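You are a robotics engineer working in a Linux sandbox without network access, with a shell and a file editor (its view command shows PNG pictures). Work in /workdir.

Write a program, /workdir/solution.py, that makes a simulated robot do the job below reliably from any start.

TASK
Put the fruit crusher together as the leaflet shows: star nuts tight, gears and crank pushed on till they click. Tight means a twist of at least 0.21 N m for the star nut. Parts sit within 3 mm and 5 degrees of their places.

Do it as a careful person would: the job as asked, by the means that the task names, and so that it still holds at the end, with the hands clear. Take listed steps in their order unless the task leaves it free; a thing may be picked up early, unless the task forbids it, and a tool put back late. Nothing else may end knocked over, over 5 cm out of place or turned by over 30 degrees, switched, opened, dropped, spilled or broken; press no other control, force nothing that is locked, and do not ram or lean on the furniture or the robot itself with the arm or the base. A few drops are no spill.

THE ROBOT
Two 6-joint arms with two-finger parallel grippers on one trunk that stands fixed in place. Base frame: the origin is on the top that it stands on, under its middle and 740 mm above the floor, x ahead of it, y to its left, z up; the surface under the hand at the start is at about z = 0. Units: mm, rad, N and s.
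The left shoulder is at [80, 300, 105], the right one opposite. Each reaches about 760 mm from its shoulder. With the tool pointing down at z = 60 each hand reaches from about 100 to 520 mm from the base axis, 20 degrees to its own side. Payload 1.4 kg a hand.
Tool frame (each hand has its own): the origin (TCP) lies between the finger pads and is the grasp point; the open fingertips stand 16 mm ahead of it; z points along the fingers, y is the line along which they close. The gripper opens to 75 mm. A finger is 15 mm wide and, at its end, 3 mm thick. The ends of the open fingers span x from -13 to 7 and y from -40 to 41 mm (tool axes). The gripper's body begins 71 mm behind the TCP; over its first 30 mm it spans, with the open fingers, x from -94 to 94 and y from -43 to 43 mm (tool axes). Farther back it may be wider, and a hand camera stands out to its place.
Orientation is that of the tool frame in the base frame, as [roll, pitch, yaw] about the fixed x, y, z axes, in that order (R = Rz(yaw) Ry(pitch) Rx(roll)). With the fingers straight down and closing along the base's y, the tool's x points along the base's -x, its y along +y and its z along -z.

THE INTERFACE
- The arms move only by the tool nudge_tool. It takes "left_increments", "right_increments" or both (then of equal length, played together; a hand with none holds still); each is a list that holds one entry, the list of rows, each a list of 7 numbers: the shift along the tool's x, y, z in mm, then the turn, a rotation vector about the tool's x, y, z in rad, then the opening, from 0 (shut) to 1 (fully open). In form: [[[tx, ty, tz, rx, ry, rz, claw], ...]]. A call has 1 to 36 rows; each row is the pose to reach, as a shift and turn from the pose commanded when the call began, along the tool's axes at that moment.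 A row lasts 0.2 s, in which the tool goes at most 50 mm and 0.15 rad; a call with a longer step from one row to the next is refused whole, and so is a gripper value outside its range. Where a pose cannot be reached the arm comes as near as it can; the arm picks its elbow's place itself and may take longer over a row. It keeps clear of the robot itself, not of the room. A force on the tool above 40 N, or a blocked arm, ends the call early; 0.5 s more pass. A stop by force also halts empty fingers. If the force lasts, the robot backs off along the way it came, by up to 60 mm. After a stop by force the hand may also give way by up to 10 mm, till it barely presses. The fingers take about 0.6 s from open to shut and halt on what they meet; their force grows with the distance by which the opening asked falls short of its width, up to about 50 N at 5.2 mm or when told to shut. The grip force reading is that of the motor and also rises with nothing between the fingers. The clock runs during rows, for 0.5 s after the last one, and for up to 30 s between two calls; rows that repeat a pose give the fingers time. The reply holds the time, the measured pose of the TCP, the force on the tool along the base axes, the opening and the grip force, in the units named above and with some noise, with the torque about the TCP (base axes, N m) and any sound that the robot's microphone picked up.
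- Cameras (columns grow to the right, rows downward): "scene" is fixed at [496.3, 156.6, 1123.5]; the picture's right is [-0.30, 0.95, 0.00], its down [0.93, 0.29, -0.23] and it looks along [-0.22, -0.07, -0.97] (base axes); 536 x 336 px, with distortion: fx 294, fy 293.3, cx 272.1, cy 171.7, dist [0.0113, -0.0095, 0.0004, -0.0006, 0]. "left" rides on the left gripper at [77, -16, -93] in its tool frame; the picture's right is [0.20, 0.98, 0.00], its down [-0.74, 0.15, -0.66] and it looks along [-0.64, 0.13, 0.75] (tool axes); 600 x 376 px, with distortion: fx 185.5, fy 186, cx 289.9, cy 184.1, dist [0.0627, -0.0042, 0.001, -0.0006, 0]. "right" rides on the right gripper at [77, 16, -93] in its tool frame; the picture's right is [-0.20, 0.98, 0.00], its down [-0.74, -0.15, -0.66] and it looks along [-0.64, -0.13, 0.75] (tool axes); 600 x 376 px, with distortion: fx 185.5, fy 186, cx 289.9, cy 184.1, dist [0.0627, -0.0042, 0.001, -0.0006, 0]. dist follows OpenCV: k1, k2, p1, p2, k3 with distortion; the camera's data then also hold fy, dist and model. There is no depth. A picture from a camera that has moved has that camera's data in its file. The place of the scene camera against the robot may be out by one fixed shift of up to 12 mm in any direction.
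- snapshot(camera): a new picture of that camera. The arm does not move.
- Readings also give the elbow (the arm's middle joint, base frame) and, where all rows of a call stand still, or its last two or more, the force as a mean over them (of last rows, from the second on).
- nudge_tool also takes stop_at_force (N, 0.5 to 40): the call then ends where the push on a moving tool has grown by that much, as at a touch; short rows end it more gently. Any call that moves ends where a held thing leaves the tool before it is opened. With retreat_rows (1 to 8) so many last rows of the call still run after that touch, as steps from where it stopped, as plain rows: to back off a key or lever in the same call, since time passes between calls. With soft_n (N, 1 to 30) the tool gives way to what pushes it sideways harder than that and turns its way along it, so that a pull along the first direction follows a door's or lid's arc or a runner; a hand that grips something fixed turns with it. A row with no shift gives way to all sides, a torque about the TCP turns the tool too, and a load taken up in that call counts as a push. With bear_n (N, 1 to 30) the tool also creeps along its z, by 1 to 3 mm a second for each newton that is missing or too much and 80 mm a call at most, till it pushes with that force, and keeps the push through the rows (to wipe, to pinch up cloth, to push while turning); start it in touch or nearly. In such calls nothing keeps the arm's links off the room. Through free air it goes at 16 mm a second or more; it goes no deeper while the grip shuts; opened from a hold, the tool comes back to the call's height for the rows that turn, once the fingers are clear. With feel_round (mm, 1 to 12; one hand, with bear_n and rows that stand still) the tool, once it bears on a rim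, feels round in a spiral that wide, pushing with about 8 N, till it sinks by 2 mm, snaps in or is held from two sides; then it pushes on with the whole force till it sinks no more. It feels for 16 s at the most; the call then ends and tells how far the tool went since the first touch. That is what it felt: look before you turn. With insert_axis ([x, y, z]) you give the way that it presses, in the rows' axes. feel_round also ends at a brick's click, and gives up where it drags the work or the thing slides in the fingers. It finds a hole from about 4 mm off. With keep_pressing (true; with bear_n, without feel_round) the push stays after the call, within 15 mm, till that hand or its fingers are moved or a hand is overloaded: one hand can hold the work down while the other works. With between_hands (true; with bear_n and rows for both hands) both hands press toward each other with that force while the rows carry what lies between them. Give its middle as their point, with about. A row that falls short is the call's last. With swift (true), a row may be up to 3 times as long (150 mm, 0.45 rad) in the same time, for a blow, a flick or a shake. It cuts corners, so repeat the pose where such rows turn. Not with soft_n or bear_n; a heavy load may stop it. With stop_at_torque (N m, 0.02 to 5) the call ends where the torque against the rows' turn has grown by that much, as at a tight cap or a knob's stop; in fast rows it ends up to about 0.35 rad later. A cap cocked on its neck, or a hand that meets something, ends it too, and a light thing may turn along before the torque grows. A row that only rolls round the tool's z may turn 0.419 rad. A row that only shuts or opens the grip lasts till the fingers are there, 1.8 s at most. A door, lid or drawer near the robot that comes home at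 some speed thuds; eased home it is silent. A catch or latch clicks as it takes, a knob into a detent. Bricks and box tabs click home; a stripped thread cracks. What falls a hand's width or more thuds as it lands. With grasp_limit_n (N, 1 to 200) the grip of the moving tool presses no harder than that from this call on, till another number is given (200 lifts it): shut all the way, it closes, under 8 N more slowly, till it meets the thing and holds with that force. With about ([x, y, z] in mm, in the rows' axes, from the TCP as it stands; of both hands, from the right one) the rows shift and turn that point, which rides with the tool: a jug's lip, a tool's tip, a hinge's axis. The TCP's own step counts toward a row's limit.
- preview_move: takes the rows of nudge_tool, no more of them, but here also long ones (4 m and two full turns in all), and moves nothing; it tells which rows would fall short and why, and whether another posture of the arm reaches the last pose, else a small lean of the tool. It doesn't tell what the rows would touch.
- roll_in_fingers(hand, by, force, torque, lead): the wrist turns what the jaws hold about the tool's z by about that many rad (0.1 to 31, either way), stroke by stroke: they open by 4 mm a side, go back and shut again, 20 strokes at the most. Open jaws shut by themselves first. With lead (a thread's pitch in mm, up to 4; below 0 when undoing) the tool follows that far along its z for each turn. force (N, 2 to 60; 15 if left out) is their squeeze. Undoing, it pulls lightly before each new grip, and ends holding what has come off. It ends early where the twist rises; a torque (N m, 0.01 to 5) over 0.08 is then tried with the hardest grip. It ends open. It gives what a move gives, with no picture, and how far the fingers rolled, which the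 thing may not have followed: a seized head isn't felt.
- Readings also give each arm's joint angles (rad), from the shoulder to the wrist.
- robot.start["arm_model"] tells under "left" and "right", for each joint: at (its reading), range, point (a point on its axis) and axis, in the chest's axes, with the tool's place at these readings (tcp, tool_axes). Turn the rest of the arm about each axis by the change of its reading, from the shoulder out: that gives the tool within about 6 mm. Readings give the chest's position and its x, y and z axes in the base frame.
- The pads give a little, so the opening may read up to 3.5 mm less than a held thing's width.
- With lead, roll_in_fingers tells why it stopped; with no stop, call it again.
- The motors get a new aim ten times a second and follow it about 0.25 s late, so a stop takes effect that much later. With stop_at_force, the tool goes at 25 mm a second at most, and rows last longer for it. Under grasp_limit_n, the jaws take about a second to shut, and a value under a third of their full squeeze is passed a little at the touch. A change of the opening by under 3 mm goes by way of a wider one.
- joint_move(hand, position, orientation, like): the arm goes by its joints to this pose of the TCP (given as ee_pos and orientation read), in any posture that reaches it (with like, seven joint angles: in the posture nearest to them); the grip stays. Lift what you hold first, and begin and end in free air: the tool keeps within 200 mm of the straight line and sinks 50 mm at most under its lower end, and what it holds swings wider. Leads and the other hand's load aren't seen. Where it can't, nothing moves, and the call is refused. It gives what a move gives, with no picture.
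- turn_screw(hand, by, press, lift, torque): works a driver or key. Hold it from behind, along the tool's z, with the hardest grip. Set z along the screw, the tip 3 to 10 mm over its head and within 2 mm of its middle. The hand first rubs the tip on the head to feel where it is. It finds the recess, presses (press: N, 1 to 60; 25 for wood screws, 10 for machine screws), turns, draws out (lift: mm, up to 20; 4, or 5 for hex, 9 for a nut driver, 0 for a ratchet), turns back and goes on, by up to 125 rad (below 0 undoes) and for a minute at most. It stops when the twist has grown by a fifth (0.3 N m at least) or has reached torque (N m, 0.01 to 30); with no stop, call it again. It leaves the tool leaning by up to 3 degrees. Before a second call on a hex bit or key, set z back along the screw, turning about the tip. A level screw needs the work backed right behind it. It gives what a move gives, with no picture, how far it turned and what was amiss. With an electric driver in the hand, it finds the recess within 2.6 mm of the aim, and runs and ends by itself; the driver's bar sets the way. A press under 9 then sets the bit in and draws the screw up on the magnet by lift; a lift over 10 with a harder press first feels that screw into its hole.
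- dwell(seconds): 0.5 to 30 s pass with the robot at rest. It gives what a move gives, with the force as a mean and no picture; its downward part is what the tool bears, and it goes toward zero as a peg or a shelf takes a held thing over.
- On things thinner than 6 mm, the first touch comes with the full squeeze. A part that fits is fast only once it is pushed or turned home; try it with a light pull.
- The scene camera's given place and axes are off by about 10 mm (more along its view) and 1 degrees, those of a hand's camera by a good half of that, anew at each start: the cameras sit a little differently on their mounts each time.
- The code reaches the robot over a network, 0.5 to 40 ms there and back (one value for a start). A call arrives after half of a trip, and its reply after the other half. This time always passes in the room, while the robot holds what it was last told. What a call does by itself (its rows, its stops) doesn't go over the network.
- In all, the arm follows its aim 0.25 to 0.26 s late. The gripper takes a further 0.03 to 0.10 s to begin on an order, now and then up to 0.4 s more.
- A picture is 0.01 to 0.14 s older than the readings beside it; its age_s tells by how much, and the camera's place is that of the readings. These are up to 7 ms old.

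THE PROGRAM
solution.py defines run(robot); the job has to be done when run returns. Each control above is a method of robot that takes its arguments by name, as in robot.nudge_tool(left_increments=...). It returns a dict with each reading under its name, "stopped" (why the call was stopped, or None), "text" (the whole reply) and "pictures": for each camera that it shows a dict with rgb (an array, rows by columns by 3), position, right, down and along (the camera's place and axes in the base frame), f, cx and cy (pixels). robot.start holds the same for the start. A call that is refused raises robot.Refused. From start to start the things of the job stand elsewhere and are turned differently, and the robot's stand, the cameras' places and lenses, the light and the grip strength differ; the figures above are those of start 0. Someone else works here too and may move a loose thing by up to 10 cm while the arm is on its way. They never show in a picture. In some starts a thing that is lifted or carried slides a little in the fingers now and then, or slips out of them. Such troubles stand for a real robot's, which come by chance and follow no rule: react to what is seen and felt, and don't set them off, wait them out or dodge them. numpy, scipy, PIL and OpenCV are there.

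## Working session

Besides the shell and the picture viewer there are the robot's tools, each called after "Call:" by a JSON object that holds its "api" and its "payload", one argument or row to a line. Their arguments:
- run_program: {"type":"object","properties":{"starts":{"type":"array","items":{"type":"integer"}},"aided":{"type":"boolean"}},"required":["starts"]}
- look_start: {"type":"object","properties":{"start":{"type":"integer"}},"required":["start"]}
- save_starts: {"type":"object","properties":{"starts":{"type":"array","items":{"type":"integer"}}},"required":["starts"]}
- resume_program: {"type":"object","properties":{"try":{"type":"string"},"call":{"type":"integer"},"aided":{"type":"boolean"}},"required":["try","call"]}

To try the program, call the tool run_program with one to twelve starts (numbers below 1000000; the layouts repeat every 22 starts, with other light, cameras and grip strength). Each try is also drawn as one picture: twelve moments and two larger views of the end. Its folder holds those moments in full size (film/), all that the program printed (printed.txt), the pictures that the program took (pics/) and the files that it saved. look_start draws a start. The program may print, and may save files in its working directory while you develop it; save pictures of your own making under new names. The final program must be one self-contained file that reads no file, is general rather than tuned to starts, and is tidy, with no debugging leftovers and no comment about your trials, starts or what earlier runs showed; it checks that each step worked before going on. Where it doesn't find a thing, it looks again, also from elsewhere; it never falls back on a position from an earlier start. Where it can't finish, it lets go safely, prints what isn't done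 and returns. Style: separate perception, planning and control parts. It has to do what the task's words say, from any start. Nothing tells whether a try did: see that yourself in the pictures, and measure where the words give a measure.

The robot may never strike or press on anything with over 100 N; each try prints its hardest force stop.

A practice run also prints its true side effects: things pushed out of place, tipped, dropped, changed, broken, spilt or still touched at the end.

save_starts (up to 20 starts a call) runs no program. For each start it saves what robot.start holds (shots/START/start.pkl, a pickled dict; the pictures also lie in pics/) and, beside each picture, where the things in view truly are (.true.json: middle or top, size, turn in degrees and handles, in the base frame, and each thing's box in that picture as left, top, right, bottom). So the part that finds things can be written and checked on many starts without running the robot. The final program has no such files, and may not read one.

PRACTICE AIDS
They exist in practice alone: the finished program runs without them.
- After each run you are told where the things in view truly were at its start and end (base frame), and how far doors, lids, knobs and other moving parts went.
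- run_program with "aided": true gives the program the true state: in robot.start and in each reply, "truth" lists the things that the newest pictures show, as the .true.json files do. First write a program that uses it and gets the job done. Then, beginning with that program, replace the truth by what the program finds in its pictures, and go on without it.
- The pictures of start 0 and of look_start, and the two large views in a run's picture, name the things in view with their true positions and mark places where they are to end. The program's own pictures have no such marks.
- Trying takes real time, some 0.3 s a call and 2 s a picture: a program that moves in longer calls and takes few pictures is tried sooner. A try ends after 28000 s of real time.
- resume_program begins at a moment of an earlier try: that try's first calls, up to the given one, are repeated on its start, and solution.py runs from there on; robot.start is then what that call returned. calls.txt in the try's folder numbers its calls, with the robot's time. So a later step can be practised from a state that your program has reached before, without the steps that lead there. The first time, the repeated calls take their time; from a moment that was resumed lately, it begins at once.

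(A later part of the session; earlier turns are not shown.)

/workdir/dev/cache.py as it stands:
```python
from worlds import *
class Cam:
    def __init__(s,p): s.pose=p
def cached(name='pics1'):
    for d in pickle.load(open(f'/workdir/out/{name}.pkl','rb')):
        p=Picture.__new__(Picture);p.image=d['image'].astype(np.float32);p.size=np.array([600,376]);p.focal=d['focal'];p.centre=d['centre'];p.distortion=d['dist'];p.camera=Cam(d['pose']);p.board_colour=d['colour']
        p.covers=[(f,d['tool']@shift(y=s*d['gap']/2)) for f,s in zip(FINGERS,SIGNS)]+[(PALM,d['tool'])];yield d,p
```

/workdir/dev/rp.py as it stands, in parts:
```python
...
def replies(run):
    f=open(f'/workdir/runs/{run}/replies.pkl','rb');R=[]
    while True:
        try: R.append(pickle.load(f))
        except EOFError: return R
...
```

```bash
cd /workdir; grep -h " frame e" runs/013_start*/log.txt runs/017*/log.txt | awk '{e=substr($4,2); t=substr($5,2); s=0.7*e+0.3*t; b=int(s*10); h[b]++} END{for(k in h) print k/10, h[k]}' | sort -n; grep -v "frame e" runs/013_start8/log.txt | cut -c1-170 | sed -n 1,110p
```

```text
0.3 9
0.4 37
0.5 107
0.6 102
0.7 286
0.8 74
0.9 3
   3.7 fingers 0.7691281952739799
  25.8 fingers 0.7147521619120207
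  37.2 == pulp dish right lies [ 250. -140.   30.] grip [-0.1 -0.5 -0.9] [63.9  3.6 38.8] final [235.8   6.3  81.1] [-0.1  0.5 -0.9] 7.0
  44.5    p9 dish e0.62 t0.58 sh0.83 len1215 d [-1.3 -0.1 -0.1] [ 0.4 -0.6 -0.9]  
  47.3    settle 1.8 in 1
  48.6    p10 dish e0.64 t0.60 sh0.81 len1298 d [-0.3  0.1  0.4] [ 0.  -0.2 -0.1]  
  51.1    settle 0.8 in 1
  53.7    p11 dish e0.65 t0.23 sh0.87 len1655 d [ 0.8  0.3 -0.8] [ 0.1  0.3 -0.9]  
  53.7  took gap 2.3 inhand [-0.5  0.4 -1.4  0.3 -0.3 -0.9] (array([ -42., -148.,   51.]), 89.0, 1)
  53.7 == pulp dish right held [ 249.3 -137.6   62.2] grip [-0.1 -0.5 -0.9] [64.5  4.4 39.9] final [232.3   5.5  76.1] [-0.1  0.5 -0.9] 6.3
  59.8    p12 dish e0.59 t0.22 sh0.87 len1660 d [ 0.1 -0.2  0. ] [-0.1  0.1 -0.1]  
  62.2    p13 dish e0.60 t0.28 sh0.87 len1661 d [-0.1 -0.1  0.1] [-0.   0.1 -0. ]  
  62.2  look [ -0.3   0.1 103. ] [ 0.   0.2 -0. ] F [3.8 3.5 1.5] gap 2.3 (array([  2.,  -1., 128.]), 91.0, 8)
  65.6    settle 0.4 in 2
  65.6  align [  0.4   0.1 102.8] [-0.1 -0.   0.1] F [-2.9 -3.2 -3.1] gap 2.3 (array([  2.,  -1., 128.]), 91.0, 8)
  67.7    p14 dish e0.62 t0.88 sh0.06 len81 d [-0.1  0.2 -0.1] [0.1 0.  0. ]  
  67.7  look [ 1.6 -0.2 20.1] [-0.4 -0.4  0.2] F [ 1.2 -0.9  1.6] gap 2.3 (array([ 3., -1., 45.]), 91.0, 8)
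  67.7  enter [ 1.6 -0.2 20.1] [-0.4 -0.4  0.2] F [ 1.2 -0.9  1.6] gap 2.3 (array([ 3., -1., 45.]), 91.0, 8)
  69.2  push 6.628732259524057 5 [1.4 1.9 8.9] [ 0.  -0.3  0.1] F [1.2 1.1 2.6] gap 2.3 (array([ 3., -1., 45.]), 91.0, 8)
  69.9  bring_home [1.3 2.  9.1] [ 0.1 -0.3  0. ] F [ 0.8  1.3 -0.9] gap 2.3 (array([ 3., -1., 45.]), 91.0, 8)
  72.8    p15 dish e0.63 t0.87 sh0.06 len67 d [0.  0.3 0.4] [ 0.5 -0.3  0.2]  
  72.8  release [0.1 0.4 0.4] [ 0.4 -8.3  0.2] F [-0.4  0.2 -2.6] gap 11.3 (array([ 0.,  0., 26.]), 91.0, 0)
  72.8 STATE 0 call 43
  72.8 == bearing right lies [ 473. -315.   29.] grip [ 0.  -0.5 -0.9] [ 0.   4.3 21. ] final [307.7  66.2 102. ] [ 0.5  0.  -0.9] 6.1
  85.1    p16 bearing e0.52 t0.71 sh0.86 len413 d [-0.7 -0.8 -2. ] [-0.  -0.4 -2. ]  
  87.2    settle 2.1 in 1
  88.5    p17 bearing e0.55 t0.60 sh0.87 len450 d [ 4.6  4.1 -1.3] [-3.   2.9  1.8] WIDE from 0.48 
  90.9    settle 1.0 in 0
  93.6    p18 bearing e0.57 t0.51 sh0.65 len396 d [ 0.5  0.2 -0.1] [ 0.1 -0.2 -0.1]  
  93.6  took gap 16.4 inhand [-0.2 -0.7  0.2 -0.1  0.1  0. ] (array([ 184., -326.,   45.]), 144.0, 0)
  93.6 == bearing right held [ 477.1 -313.9   55.7] grip [ 0.  -0.5 -0.9] [ 0.2  5.  20.8] final [307.1  66.4 101.8] [ 0.5  0.  -0.9] 4.8
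 100.0    p19 bearing e0.53 t0.52 sh0.63 len385 d [-0.6 -0.   0.3] [-0.3 -1.3 -0.4]  
 102.4    p20 bearing e0.54 t0.42 sh0.63 len387 d [-0.4  0.   0.1] [-0.  -0.4 -0. ]  
 102.4  look [-1.1  0.6 39.5] [-0.2 -0.7  0.1] F [-0.6  1.3  0.7] gap 16.4 (array([ 17.,  57., 127.]), 90.0, 3)
 104.3    settle 0.8 in 1
 104.3  align [-0.5 -0.5 38.8] [-0.2  0.2 -0. ] F [-3.3 -5.1 -3.6] gap 16.4 (array([ 17.,  57., 127.]), 90.0, 3)
 106.2  push 27.299999999999997 1 2 [-0.5 -1.  34.3] [ 0.5 -0.1  0.2] F [2.  6.1 5.8] gap 16.4 (array([ 17.,  57., 127.]), 90.0, 3)
 123.2    #59 nudge_tool: None the right tool went since the first touch: [1.0, -0.1, 0.7]
 123.2  feel [-0.9  1.2 34.7] [ 4.2 -3.3 -0.5] F [1.5 1.8 9.3] gap 16.4 (array([ 17.,  57., 127.]), 90.0, 3)
 125.5    p21 bearing e0.53 t0.45 sh0.61 len374 d [-0.2 -0.1  0.1] [-0.1 -0.  -0.2]  
 125.5  look [ 0.3 -0.  35. ] [-1.  -0.1  0. ] F [4.2 7.3 4.5] gap 16.4 (array([ 18.,  57., 122.]), 90.0, 2)
 127.5    p22 bearing e0.53 t0.38 sh0.65 len401 d [ 0.2 -0.2 -0. ] [-0.1 -0.2 -0.2]  
 127.5  look [-0.4 -0.6 36.4] [-0.8 -0.  -0.1] F [2.2 4.4 1.5] gap 16.4 (array([ 17.,  56., 124.]), 90.0, 2)
 131.6    settle 2.0 in 3
 131.6  align [ 2.  -0.2 40.7] [ 0.1 -0.1 -0.3] F [-2.5 -6.  -4.2] gap 16.4 (array([ 17.,  56., 124.]), 90.0, 2)
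 133.7  push 27.299999999999997 1 2 [ 0.6 -1.3 34.4] [ 0.3 -0.6 -0.2] F [3.5 4.8 6. ] gap 16.4 (array([ 17.,  56., 124.]), 90.0, 2)
 149.6    #69 nudge_tool: stopped in row 3 (right hand): it sank and bears again, or is held from two sides; the commanded pose is now the measured one the right tool wen
 149.6  feel [ 6.2 -1.2 18.7] [ 2.5 -2.6 -0.7] F [-0.3  0.3  0. ] gap 16.4 (array([ 17.,  56., 124.]), 90.0, 2)
 149.6  enter [ 6.2 -1.2 18.7] [ 2.5 -2.6 -0.7] F [-0.3  0.3  0. ] gap 16.4 (array([ 17.,  56., 124.]), 90.0, 2)
 151.3  push -1.9999999999999858 5 [ 4.4 -0.8 15.2] [ 1.2 -2.  -0.4] F [-0.5 -4.   5.9] gap 16.4 (array([ 17.,  56., 124.]), 90.0, 2)
 152.2  bring_home [ 5.4 -1.  16. ] [ 1.3 -2.1 -0.5] F [-2.7 -5.4 -3.1] gap 16.4 (array([ 17.,  56., 124.]), 90.0, 2)
 155.1    p23 bearing e0.74 t0.57 sh0.68 len311 d [ 1.7 -0.5  3.5] [-1.   1.5 -0.8]  
 155.1  release [ 1.3 -0.8  3.2] [-0.9  1.5 -0.8] F [ 1.   0.3 -2.4] gap 25.4 (array([22., 56., 87.]), 90.0, 0)
 155.1 STATE 1 call 74
 155.1 == bearing right lies [ 511. -234.   17.] grip [ 0.   0.4 -0.9] [ 0.   5.3 29. ] final [273.3  66.2 109.9] [ 0.4  0.  -0.9] 6.9
 165.4    p24 bearing e0.72 t0.12 sh1.00 len335 d [ 1.1 -0.4  0.2] [ 0.3  0.1 -0.4]  
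 167.5    settle 1.0 in 1
 168.8    p25 bearing e0.74 t0.16 sh1.00 len390 d [-0.  -0.2 -0.6] [ 0.1 -0.   0.2]  
 175.1    settle 1.2 in 4
 177.5    p26 bearing e0.68 t0.47 sh0.50 len255 d [-0.1  0.2 -0.5] [ 1.2 -0.2 -0.2]  
 177.5  took gap 16.4 inhand [-0.2 -0.7  0.3 -0.5  0.6 -0.1] (array([ 221., -244.,   35.]), -153.0, 0)
 177.5 == bearing right held [ 511.6 -234.3   45.9] grip [ 0.   0.4 -0.9] [-0.1  5.7 28.7] final [273.7  66.4 109.7] [ 0.4 -0.  -0.9] 5.8
 184.0    p27 bearing e0.77 t0.53 sh0.50 len258 d [-0.1  0.1 -0.2] [ 0.  -0.5 -0. ]  
 185.3    p28 bearing e0.78 t0.57 sh0.50 len255 d [-0.2  0.1 -0.3] [-0.1  0.2 -0.1]  
 185.3  look [-2.2  0.5 39.3] [-0.2  0.2  0.4] F [-0.4  0.6  1.9] gap 16.4 (array([-24.,  57., 126.]), -89.0, 1)
 188.3    settle 1.5 in 3
 188.3  align [ 1.5  0.4 40. ] [ 0.3 -0.2 -0.1] F [-0.7  0.1 -1.7] gap 16.4 (array([-24.,  57., 126.]), -89.0, 1)
 190.4  push 27.299999999999997 1 2 [-0.6 -0.2 25.5] [0.2 0.3 0. ] F [2.8 5.1 1. ] gap 16.4 (array([-24.,  57., 126.]), -89.0, 1)
 190.4  enter [-0.6 -0.2 25.5] [0.2 0.3 0. ] F [2.8 5.1 1. ] gap 16.4 (array([-24.,  57., 126.]), -89.0, 1)
 192.4  push -2.0 5 [-0.1 -0.6 -0.1] [-0.6 -0.3 -0.1] F [1.3 4.1 6.5] gap 16.4 (array([-24.,  57., 126.]), -89.0, 1)
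 193.3  bring_home [ 0.7 -0.7  0.4] [-0.4 -0.4 -0.2] F [-0.2  0.2 -1.1] gap 16.4 (array([-24.,  57., 126.]), -89.0, 1)
 196.2    p29 bearing e0.86 t0.52 sh0.70 len262 d [ 0.7 -0.4 -0. ] [ 0.5 -0.8  0.5]  
 196.2  release [ 0.9 -0.3 -0.1] [ 0.4 -0.7  0.5] F [ 1.3 -0.4 -2.1] gap 25.4 (array([-22.,  56.,  87.]), -90.0, 0)
 196.2 STATE 2 call 101
 196.2 == bearing right lies [ 525. -306.   17.] grip [-0.4  0.  -0.9] [ 7.2  0.  22.2] rest [ 453.7 -378.6   34.2] [ 0.3  0.2 -0.9] 9.7
 207.6    p30 bearing e0.78 t0.70 sh1.00 len452 d [ 1.  -0.1 -0.8] [-0.2  0.1 -1. ]  
 208.6    settle 1.0 in 1
 209.9    p31 bearing e0.78 t0.66 sh1.00 len508 d [0.2 0.2 0.2] [-0.2  0.   0.1]  
 214.2    settle 0.9 in 3
 216.7    p32 bearing e0.76 t0.61 sh0.78 len323 d [  2.   -0.5 -14. ] [-0.3  2.6 -1.5] WIDE from 0.32 
 216.7  took gap 25.0 inhand [ -1.9   0.3 -12.9   0.6  -2.6  -1.4] (array([ 236., -318.,   20.]), -7.0, 1)
 216.7 == bearing right held [ 528.2 -308.    31.2] grip [-0.4 -0.  -0.9] [10.7  0.2 34.6] rest [ 450.6 -369.9   46.6] [ 0.4 -0.2 -0.9] 9.6
 221.1    p33 bearing e0.79 t0.65 sh0.82 len317 d [-0.1  0.  -0.1] [-0.1 -0.3 -0.1]  
 227.9    p34 bearing e0.72 t0.77 sh0.92 len344 d [-0.2 -0.4 -1.6] [-0.2  0.3  0.3]  
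 227.9 == bearing right lies [ 458.1 -375.4   28.7] grip [ 0.  -0.3 -1. ] [ 0.   5.8 21.9] final [306.3 -46.1 103. ] [ 0.3 -0.  -1. ] 5.2
 234.5    p35 bearing e0.57 t0.58 sh0.88 len383 d [ 0.4  1.5 -0.4] [ 0.3 -0.1  0.1]  
 236.3    settle 1.2 in 1
 237.7    p36 bearing e0.58 t0.67 sh0.88 len441 d [ 0.5  0.5 -0.3] [-0.  -0.3  0.2]  
 243.8    settle 1.3 in 4
 246.2    p37 bearing e0.59 t0.54 sh0.59 len333 d [ 1.3  1.1 -0.3] [ 0.7 -0.3 -0.9]  
 246.2  took gap 16.4 inhand [-0.4 -0.9 -1.6 -0.8 -0.1 -0.7] (array([ 168., -386.,   46.]), -29.0, 0)
 246.2 == bearing right held [ 459.1 -374.9   57.7] grip [ 0.  -0.2 -1. ] [ 0.3  6.4 23.6] final [305.7 -45.7 104.6] [ 0.2  0.  -1. ] 4.9
 251.7    p38 bearing e0.56 t0.54 sh0.59 len333 d [ 0.7 -0.2 -0.8] [ 0.2  0.7 -0.4]  
 254.2    p39 bearing e0.55 t0.44 sh0.61 len343 d [ 0.2 -0.1 -0.2] [-0.1  0.2 -0.3]  
 254.2  look [ 0.2 -0.5 40. ] [-0.1  0.1 -0.1] F [4.9 3.5 1.6] gap 16.4 (array([ 20., -55., 127.]), -89.0, 0)
 254.2    settle 0.6 in 0
 254.2  align [ 0.2 -0.5 40. ] [-0.1  0.1 -0.1] F [4.9 3.5 1.6] gap 16.4 (array([ 20., -55., 127.]), -89.0, 0)
 257.4  push 27.299999999999997 1 2 [-0.3 -1.2 34.4] [ 0.5 -0.6 -0.1] F [4.6 3.6 6.8] gap 16.4 (array([ 20., -55., 127.]), -89.0, 0)
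 273.4    #141 nudge_tool: stopped in row 3 (right hand): it sank and bears again, or is held from two sides; the commanded pose is now the measured one the right tool we
 273.4  feel [ 3.3 -1.4 12.4] [ 1.6 -1.9 -0.7] F [ 0.7 -0.3 -1. ] gap 16.4 (array([ 20., -55., 127.]), -89.0, 0)
 273.4  enter [ 3.3 -1.4 12.4] [ 1.6 -1.9 -0.7] F [ 0.7 -0.3 -1. ] gap 16.4 (array([ 20., -55., 127.]), -89.0, 0)
 274.8  push -2.0 5 [ 1.9 -0.9 -0.5] [-0.2 -0.5 -0. ] F [ 1.7 -0.4  4.5] gap 16.4 (array([ 20., -55., 127.]), -89.0, 0)
 275.5  bring_home [ 3.1 -1.3  0.1] [ 0.  -0.6 -0.3] F [ 1.4  0.5 -1. ] gap 16.4 (array([ 20., -55., 127.]), -89.0, 0)
 278.4    p40 bearing e0.85 t0.59 sh0.46 len200 d [ 1.1 -1.3 -0.9] [-2.1  1.3 -0.3]  
 278.4  release [ 0.4 -1.8 -0.5] [-1.9  1.  -0.3] F [4.1 4.  1.5] gap 25.4 (array([ 22., -56.,  87.]), -90.0, 0)
 278.4 STATE 3 call 146
 278.4 == bearing left lies [432.  34.  29.] grip [ 0.  -0.3 -1. ] [ 0.  -6.2 27.2] final [274.3 -46.1 108.3] [ 0.3 -0.  -1. ] 7.3
 288.1    p41 bearing e0.73 t0.64 sh0.90 len300 d [ 0.1 -0.5 -0.4] [-0.1  0.1  0.3]  
 290.3    settle 1.7 in 2
 291.4    p42 bearing e0.79 t0.76 sh0.89 len344 d [ 0.4  0.1 -0.3] [-0.1  0.  -0.2]  
```

```bash
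cd /workdir/dev; cat p1.py worlds.py load.py t8.py | cut -c1-260
```

```text
from worlds import *
import collections
for s in map(int,sys.argv[1:]):
    W,parts=world_of(truth_of(s));P=Planner(W);out=[]
    for seat in leaflet():
        c=[p for p in parts if p.kind is seat.kind]
        if c: part=c[0];parts.remove(part)
        else:
            part=W.add(seat.kind);part.put(None,W.frame.pose@seat.local,spread(1,1));continue
        t0=time.process_time();o=seat.name.split()[-1][:4]+':'
        for k in range(5):
            try: hop=P.next_hop(part,seat)
            except Setback as e: o+='FAIL';break
            ta,tb=hop.source@hop.grip.tool,hop.target@hop.grip.tool
            o+=f"{hop.hand.name[0]}{hop.cost:.1f}({angle_between(ta[:3,2],-Z)/DEG:.0f},{angle_between(tb[:3,2],-Z)/DEG:.0f})"
            if hop.final: break
            rest=min(((angle_between(r[2,:3],(hop.target@S)[2,:3]),i,j) for i,r in enumerate(part.kind.rests) for j,S in enumerate(part.kind.symmetries)))
            T=hop.target@part.kind.symmetries[rest[2]];R=turn(turn_onto(T[:3,:3]@part.kind.rests[rest[1]][2,:3],Z))@pose(T[:3,:3])
            part.put(None,part.kind.standing(R,*apply(T,part.shape.middle)[:2],12),spread(1,1))
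        part.put(None,W.frame.pose@seat.local,spread(1,1));out.append(o+f"[{time.process_time()-t0:.1f}]")
    print(s,' '.join(out),flush=True)
# worlds from truth files, for planner tests
from load import *
KN={'pulp dish':DISH,'bearing':BEARING,'long-shafted roller':WHITE_ROLLER,'short-shafted roller':BLACK_ROLLER,'hopper':HOPPER,'star nut':NUT,'white gear':WHITE_GEAR,'black gear':BLACK_GEAR,'crank':CRANK}
def pose_from_truth(t,rng=np.random.default_rng(0)):
    n=t['name'];k=KN[n];c=t['centre'];yaw=t['yaw']*DEG;tilt=t['tilt']
    R=rot_z(yaw)
    if 'roller' in n: R=R@rot_x(-PI/2)
    elif n in('pulp dish','hopper'): R=R@rot_z(-PI/2)
    elif n=='crank': R=R@(rot_y(14*DEG) if tilt<45 else rot_x(PI/2))
    elif n=='bearing' and tilt>45: R=R@(rot_y(PI/2) if t['foot_top_z'][1]-t['foot_top_z'][0]<21 else rot_x(PI/2))
    elif n=='star nut': R=R@rot_x(tilt*DEG)
    elif 'gear' in n: R=rot_y(tilt*DEG*(1 if c[0]>330 else -1))@R
    return moved(R,np.array(c)-apply(R,k.shape.middle))
def world_of(truth,start=None):
    W=World();tr={t['name']:t for t in truth};Fy=tr['crusher frame']['centre'][1]
    W.board.put(None,shift(330,Fy+10,12),spread(1,.1));W.frame.put(None,shift(290,Fy,12),spread(1,.1));parts=[]
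    for t in truth:
        if t['name'] in KN:
            p=W.add(KN[t['name']]);p.put(None,pose_from_truth(t),spread(1,1));parts.append(p)
    for h in W.hands: h.read(np.array([-.5,-.3,1.6,1.3,1.57,0]),np.zeros(6));h.foot.parent.local=shift(z=105)
    return W,parts
def truth_of(s): return json.load(open(f'/workdir/shots/{s}/pics/000_scene.true.json'))['things']
import glob,sys,pickle,time,json,os
_src=''.join(open(f).read() for f in sorted(glob.glob('/workdir/src/[a-y]_*.py')))
open('/tmp/sol_all.py','w').write(_src)
exec(compile(_src,'/tmp/sol_all.py','exec'))
sys.path.insert(0,'/workdir/dev')
from mont import montage,gam
np.set_printoptions(precision=2,suppress=True,linewidth=200)
from cache import *
out={}
for d,p in cached():
    back=inverse(p.pose);cov=p.covers+[(FRAME.shape,back@d['frame'])]
    for t in d['truth'] or []:
        k=KN.get(t['name'])
        if k not in(WHITE_GEAR,BLACK_GEAR,NUT): continue
        v=p.pose[:3,3]-t['centre'];T=pose_from_truth(t)
        if norm(v)>380 or v[2]/norm(v)<.55: continue
        s=fit_shape(p,k.shape,back@T,about_middle(k.shape,T,spread(3,(3,3,10))),cov,np.random.default_rng(0))
        if s.share<.9 or s.edges<.5: continue
        pts=apply(s.placed,k.shape.middle+.75*(k.shape.skin(3)-k.shape.middle)*[1,1,.9]);px=p.project(pts);c=p.colours(px[None])[0];L=np.log((c+4)/(p.board_colour+4))
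        m=px.mean(0);crop=cv2.resize(cv2.getRectSubPix(p.image,(48,48),tuple(m.tolist())),(96,96),interpolation=cv2.INTER_CUBIC).clip(0,255)[:,:,::-1].astype(np.uint8).copy()
        q=np.percentile(L[:,1],[15,50,85]);cv2.putText(crop,f'{q[0]:.1f} {q[1]:.1f}',(2,10),0,.35,(0,255,255),1);cv2.putText(crop,f'{s.edges:.2f} {s.tint:.2f}',(2,92),0,.35,(0,255,255),1)
        out.setdefault(k.name,[]).append((q[1],q,np.median(L[:,2]-L[:,0]),crop))
ims=[]
for n,v in out.items():
    v.sort(key=lambda x:x[0]*(1 if 'white' in n else -1));print(n,len(v),np.percentile([x[1] for x in v],[0,10,50,90,100],axis=0).T,np.percentile([x[2] for x in v],[0,50,100]))
    ims+=[x[3] for x in v[:13]]+[np.zeros((96,96,3),np.uint8)]*max(13-len(v),0)
montage(ims,13,'/workdir/out/a.png')
```

```bash
cd /workdir/dev; for f in cache.py t4.py t6.py t7.py; do echo "# $f"; cut -c1-280 $f; done; python - <<'E'
import pickle
f=open('/workdir/runs/017_start8/replies.pkl','rb')
try:
    while 1:
        n,kw,r=pickle.load(f)
        if 'heard' in r.get('text',''): print(n,[k for k in r],repr(r['text'][-200:]),r.get('heard'),r.get('sound'))
except EOFError: pass
E
```

```text
# cache.py
from worlds import *
class Cam:
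    def __init__(s,p): s.pose=p
def cached(name='pics1'):
    for d in pickle.load(open(f'/workdir/out/{name}.pkl','rb')):
        p=Picture.__new__(Picture);p.image=d['image'].astype(np.float32);p.size=np.array([600,376]);p.focal=d['focal'];p.centre=d['centre'];p.distortion=d['dist'];p.camera=Cam(d['pose']);p.board_colour=d['colour']
        p.covers=[(f,d['tool']@shift(y=s*d['gap']/2)) for f,s in zip(FINGERS,SIGNS)]+[(PALM,d['tool'])];yield d,p
# t4.py
# frame and board from the scene picture
from rp import *
from worlds import truth_of
class Rb:
    def __init__(s,st): s.start=st
    def snapshot(s,camera): return s.start
ims=[]
for s in range(20):
    st=pickle.load(open(f'/workdir/shots/{s}/start.pkl','rb'));t0=time.process_time();H=Handler(Rb(st));W=H.world;F=Finder(H.eyes)
    pic=H.eyes.overview();tr={t['name']:t for t in truth_of(s)}
    spot,area=F.patches(pic,('green',),70,3000)[0];f=F.best_fit(pic,Evidence(pic,np.zeros(2),pic.size),FRAME,spot)
    if not f: print(s,'none',spot,area);continue
    F.place(pic,W.frame,f);e=W.frame.pose[:3,3]-tr['crusher frame']['centre']
    W.board.put(None,shift(330,W.frame.middle[1],12),spread((20,20,.01),(.01,.01,2)));H.eyes.gauge_light(pic);b=H.eyes.sight(pic,W.board);H.eyes.accept(pic,W.board,BOARD.shape,b)
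    print(s,f"{b.edges:.2f} {b.tint:.2f}",np.round((W.board.pose[:3,3]-tr["crusher board"]["centre"]-e)[:2]),end=" | ")
# t6.py
from replay import *
from worlds import KN,pose_from_truth
def err(th,truth):
    c=[t for t in truth if t['name'] in KN];t=min(c,key=lambda t:norm(t['centre']-th.middle));T=pose_from_truth(t)
    a=min(difference(pose(T[:3,:3]),pose((th.pose@S)[:3,:3]))[1] for S in th.kind.symmetries)/DEG
    return KN[t['name']] is th.kind,norm(t['centre']-th.middle),a,t['name']
LOG=[];_bf=Finder.best_fit
def bf(s,pic,ev,kind,spot):
    f=_bf(s,pic,ev,kind,spot);LOG.append((kind.name,spot,f));return f
Finder.best_fit=bf
if __name__=='__main__':
  for run in sys.argv[1:]:
    parts=None;truth=replies(run)[0][2]['truth'];ims=[]
    for i,H,hand,pic,tr in pictures(run,21):
        W=H.world;F=Finder(H.eyes)
        if parts is None: parts=[W.add(s.kind) for s in leaflet()]
        for p in parts: p.known=False
        LOG.clear();t0=time.process_time();cov=W.belief.covariance.copy();F.scan(pic);o=''
        for p in parts:
            if p.known:
                ok,d,a,n=err(p,truth);f=min((f for k,s,f in LOG if f and k==p.kind.name),key=lambda f:norm(apply(pic.pose@f.sighting.placed,p.shape.middle)-p.middle)).sighting
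                o+=f" | {p.kind.name[:1]+p.kind.name.split()[-1][:4]} {f.edges:.2f},{f.tint:.2f} {d:.0f}mm {a:.0f}d"+('' if ok and d<8 else ' WRONG '+n)
        print(run[4:],i,f'{time.process_time()-t0:.1f}s',o)
        ims.append(draw(pic,[(p.shape,p.pose,p.kind.name) for p in parts if p.known],1.1))
        for p in parts: p.known=False
    montage(ims,2,f'/workdir/out/d_{run}.png')
# t7.py
# cache pictures with poses + truth
from replay import *
from worlds import KN,pose_from_truth
D=[]
for run in sorted(os.listdir('/workdir/runs')):
    if run[:3] not in('009','010'): continue
    for i,H,hand,pic,tr in pictures(run):
        D.append(dict(run=run,i=i,image=pic.image.clip(0,255).round().astype(np.uint8),pose=pic.pose,focal=pic.focal,centre=pic.centre,dist=pic.distortion,colour=pic.board_colour,truth=tr,gap=hand.gap,tool=inverse(hand.camera.pose)@hand.tool.pose,board=H.world.board.pose,frame=H.
pickle.dump(D,open('/workdir/out/pics1.pkl','wb'));print(len(D))
nudge_tool ['stopped', 'text', 'clock', 'left_ee_pos', 'left_orientation', 'left_wrist_force', 'left_ft_torque', 'left_finger_gap', 'left_grip_force', 'left_joint angles', 'left_elbow', 'right_ee_pos', 'right_orientation', 'right_wrist_force', 'right_ft_torque', 'right_finger_gap', 'right_grip_force', 'right_joint angles', 'right_elbow', "left joints allow a turn about the tool's z of", 'chest position', 'chest axes', 'heard', 'truth', 'pictures'] "ow: [99.9, -162.2, 338.0]\nleft joints allow a turn about the tool's z of: [4.014, -0.175]\nchest position: [0.1, -0.0, 104.9]\nchest axes: [[1.0, 0.0, 0.0], [0.0, 1.0, 0.0], [0.0, 0.0, 1.0]]\nheard: snap" snap None
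```

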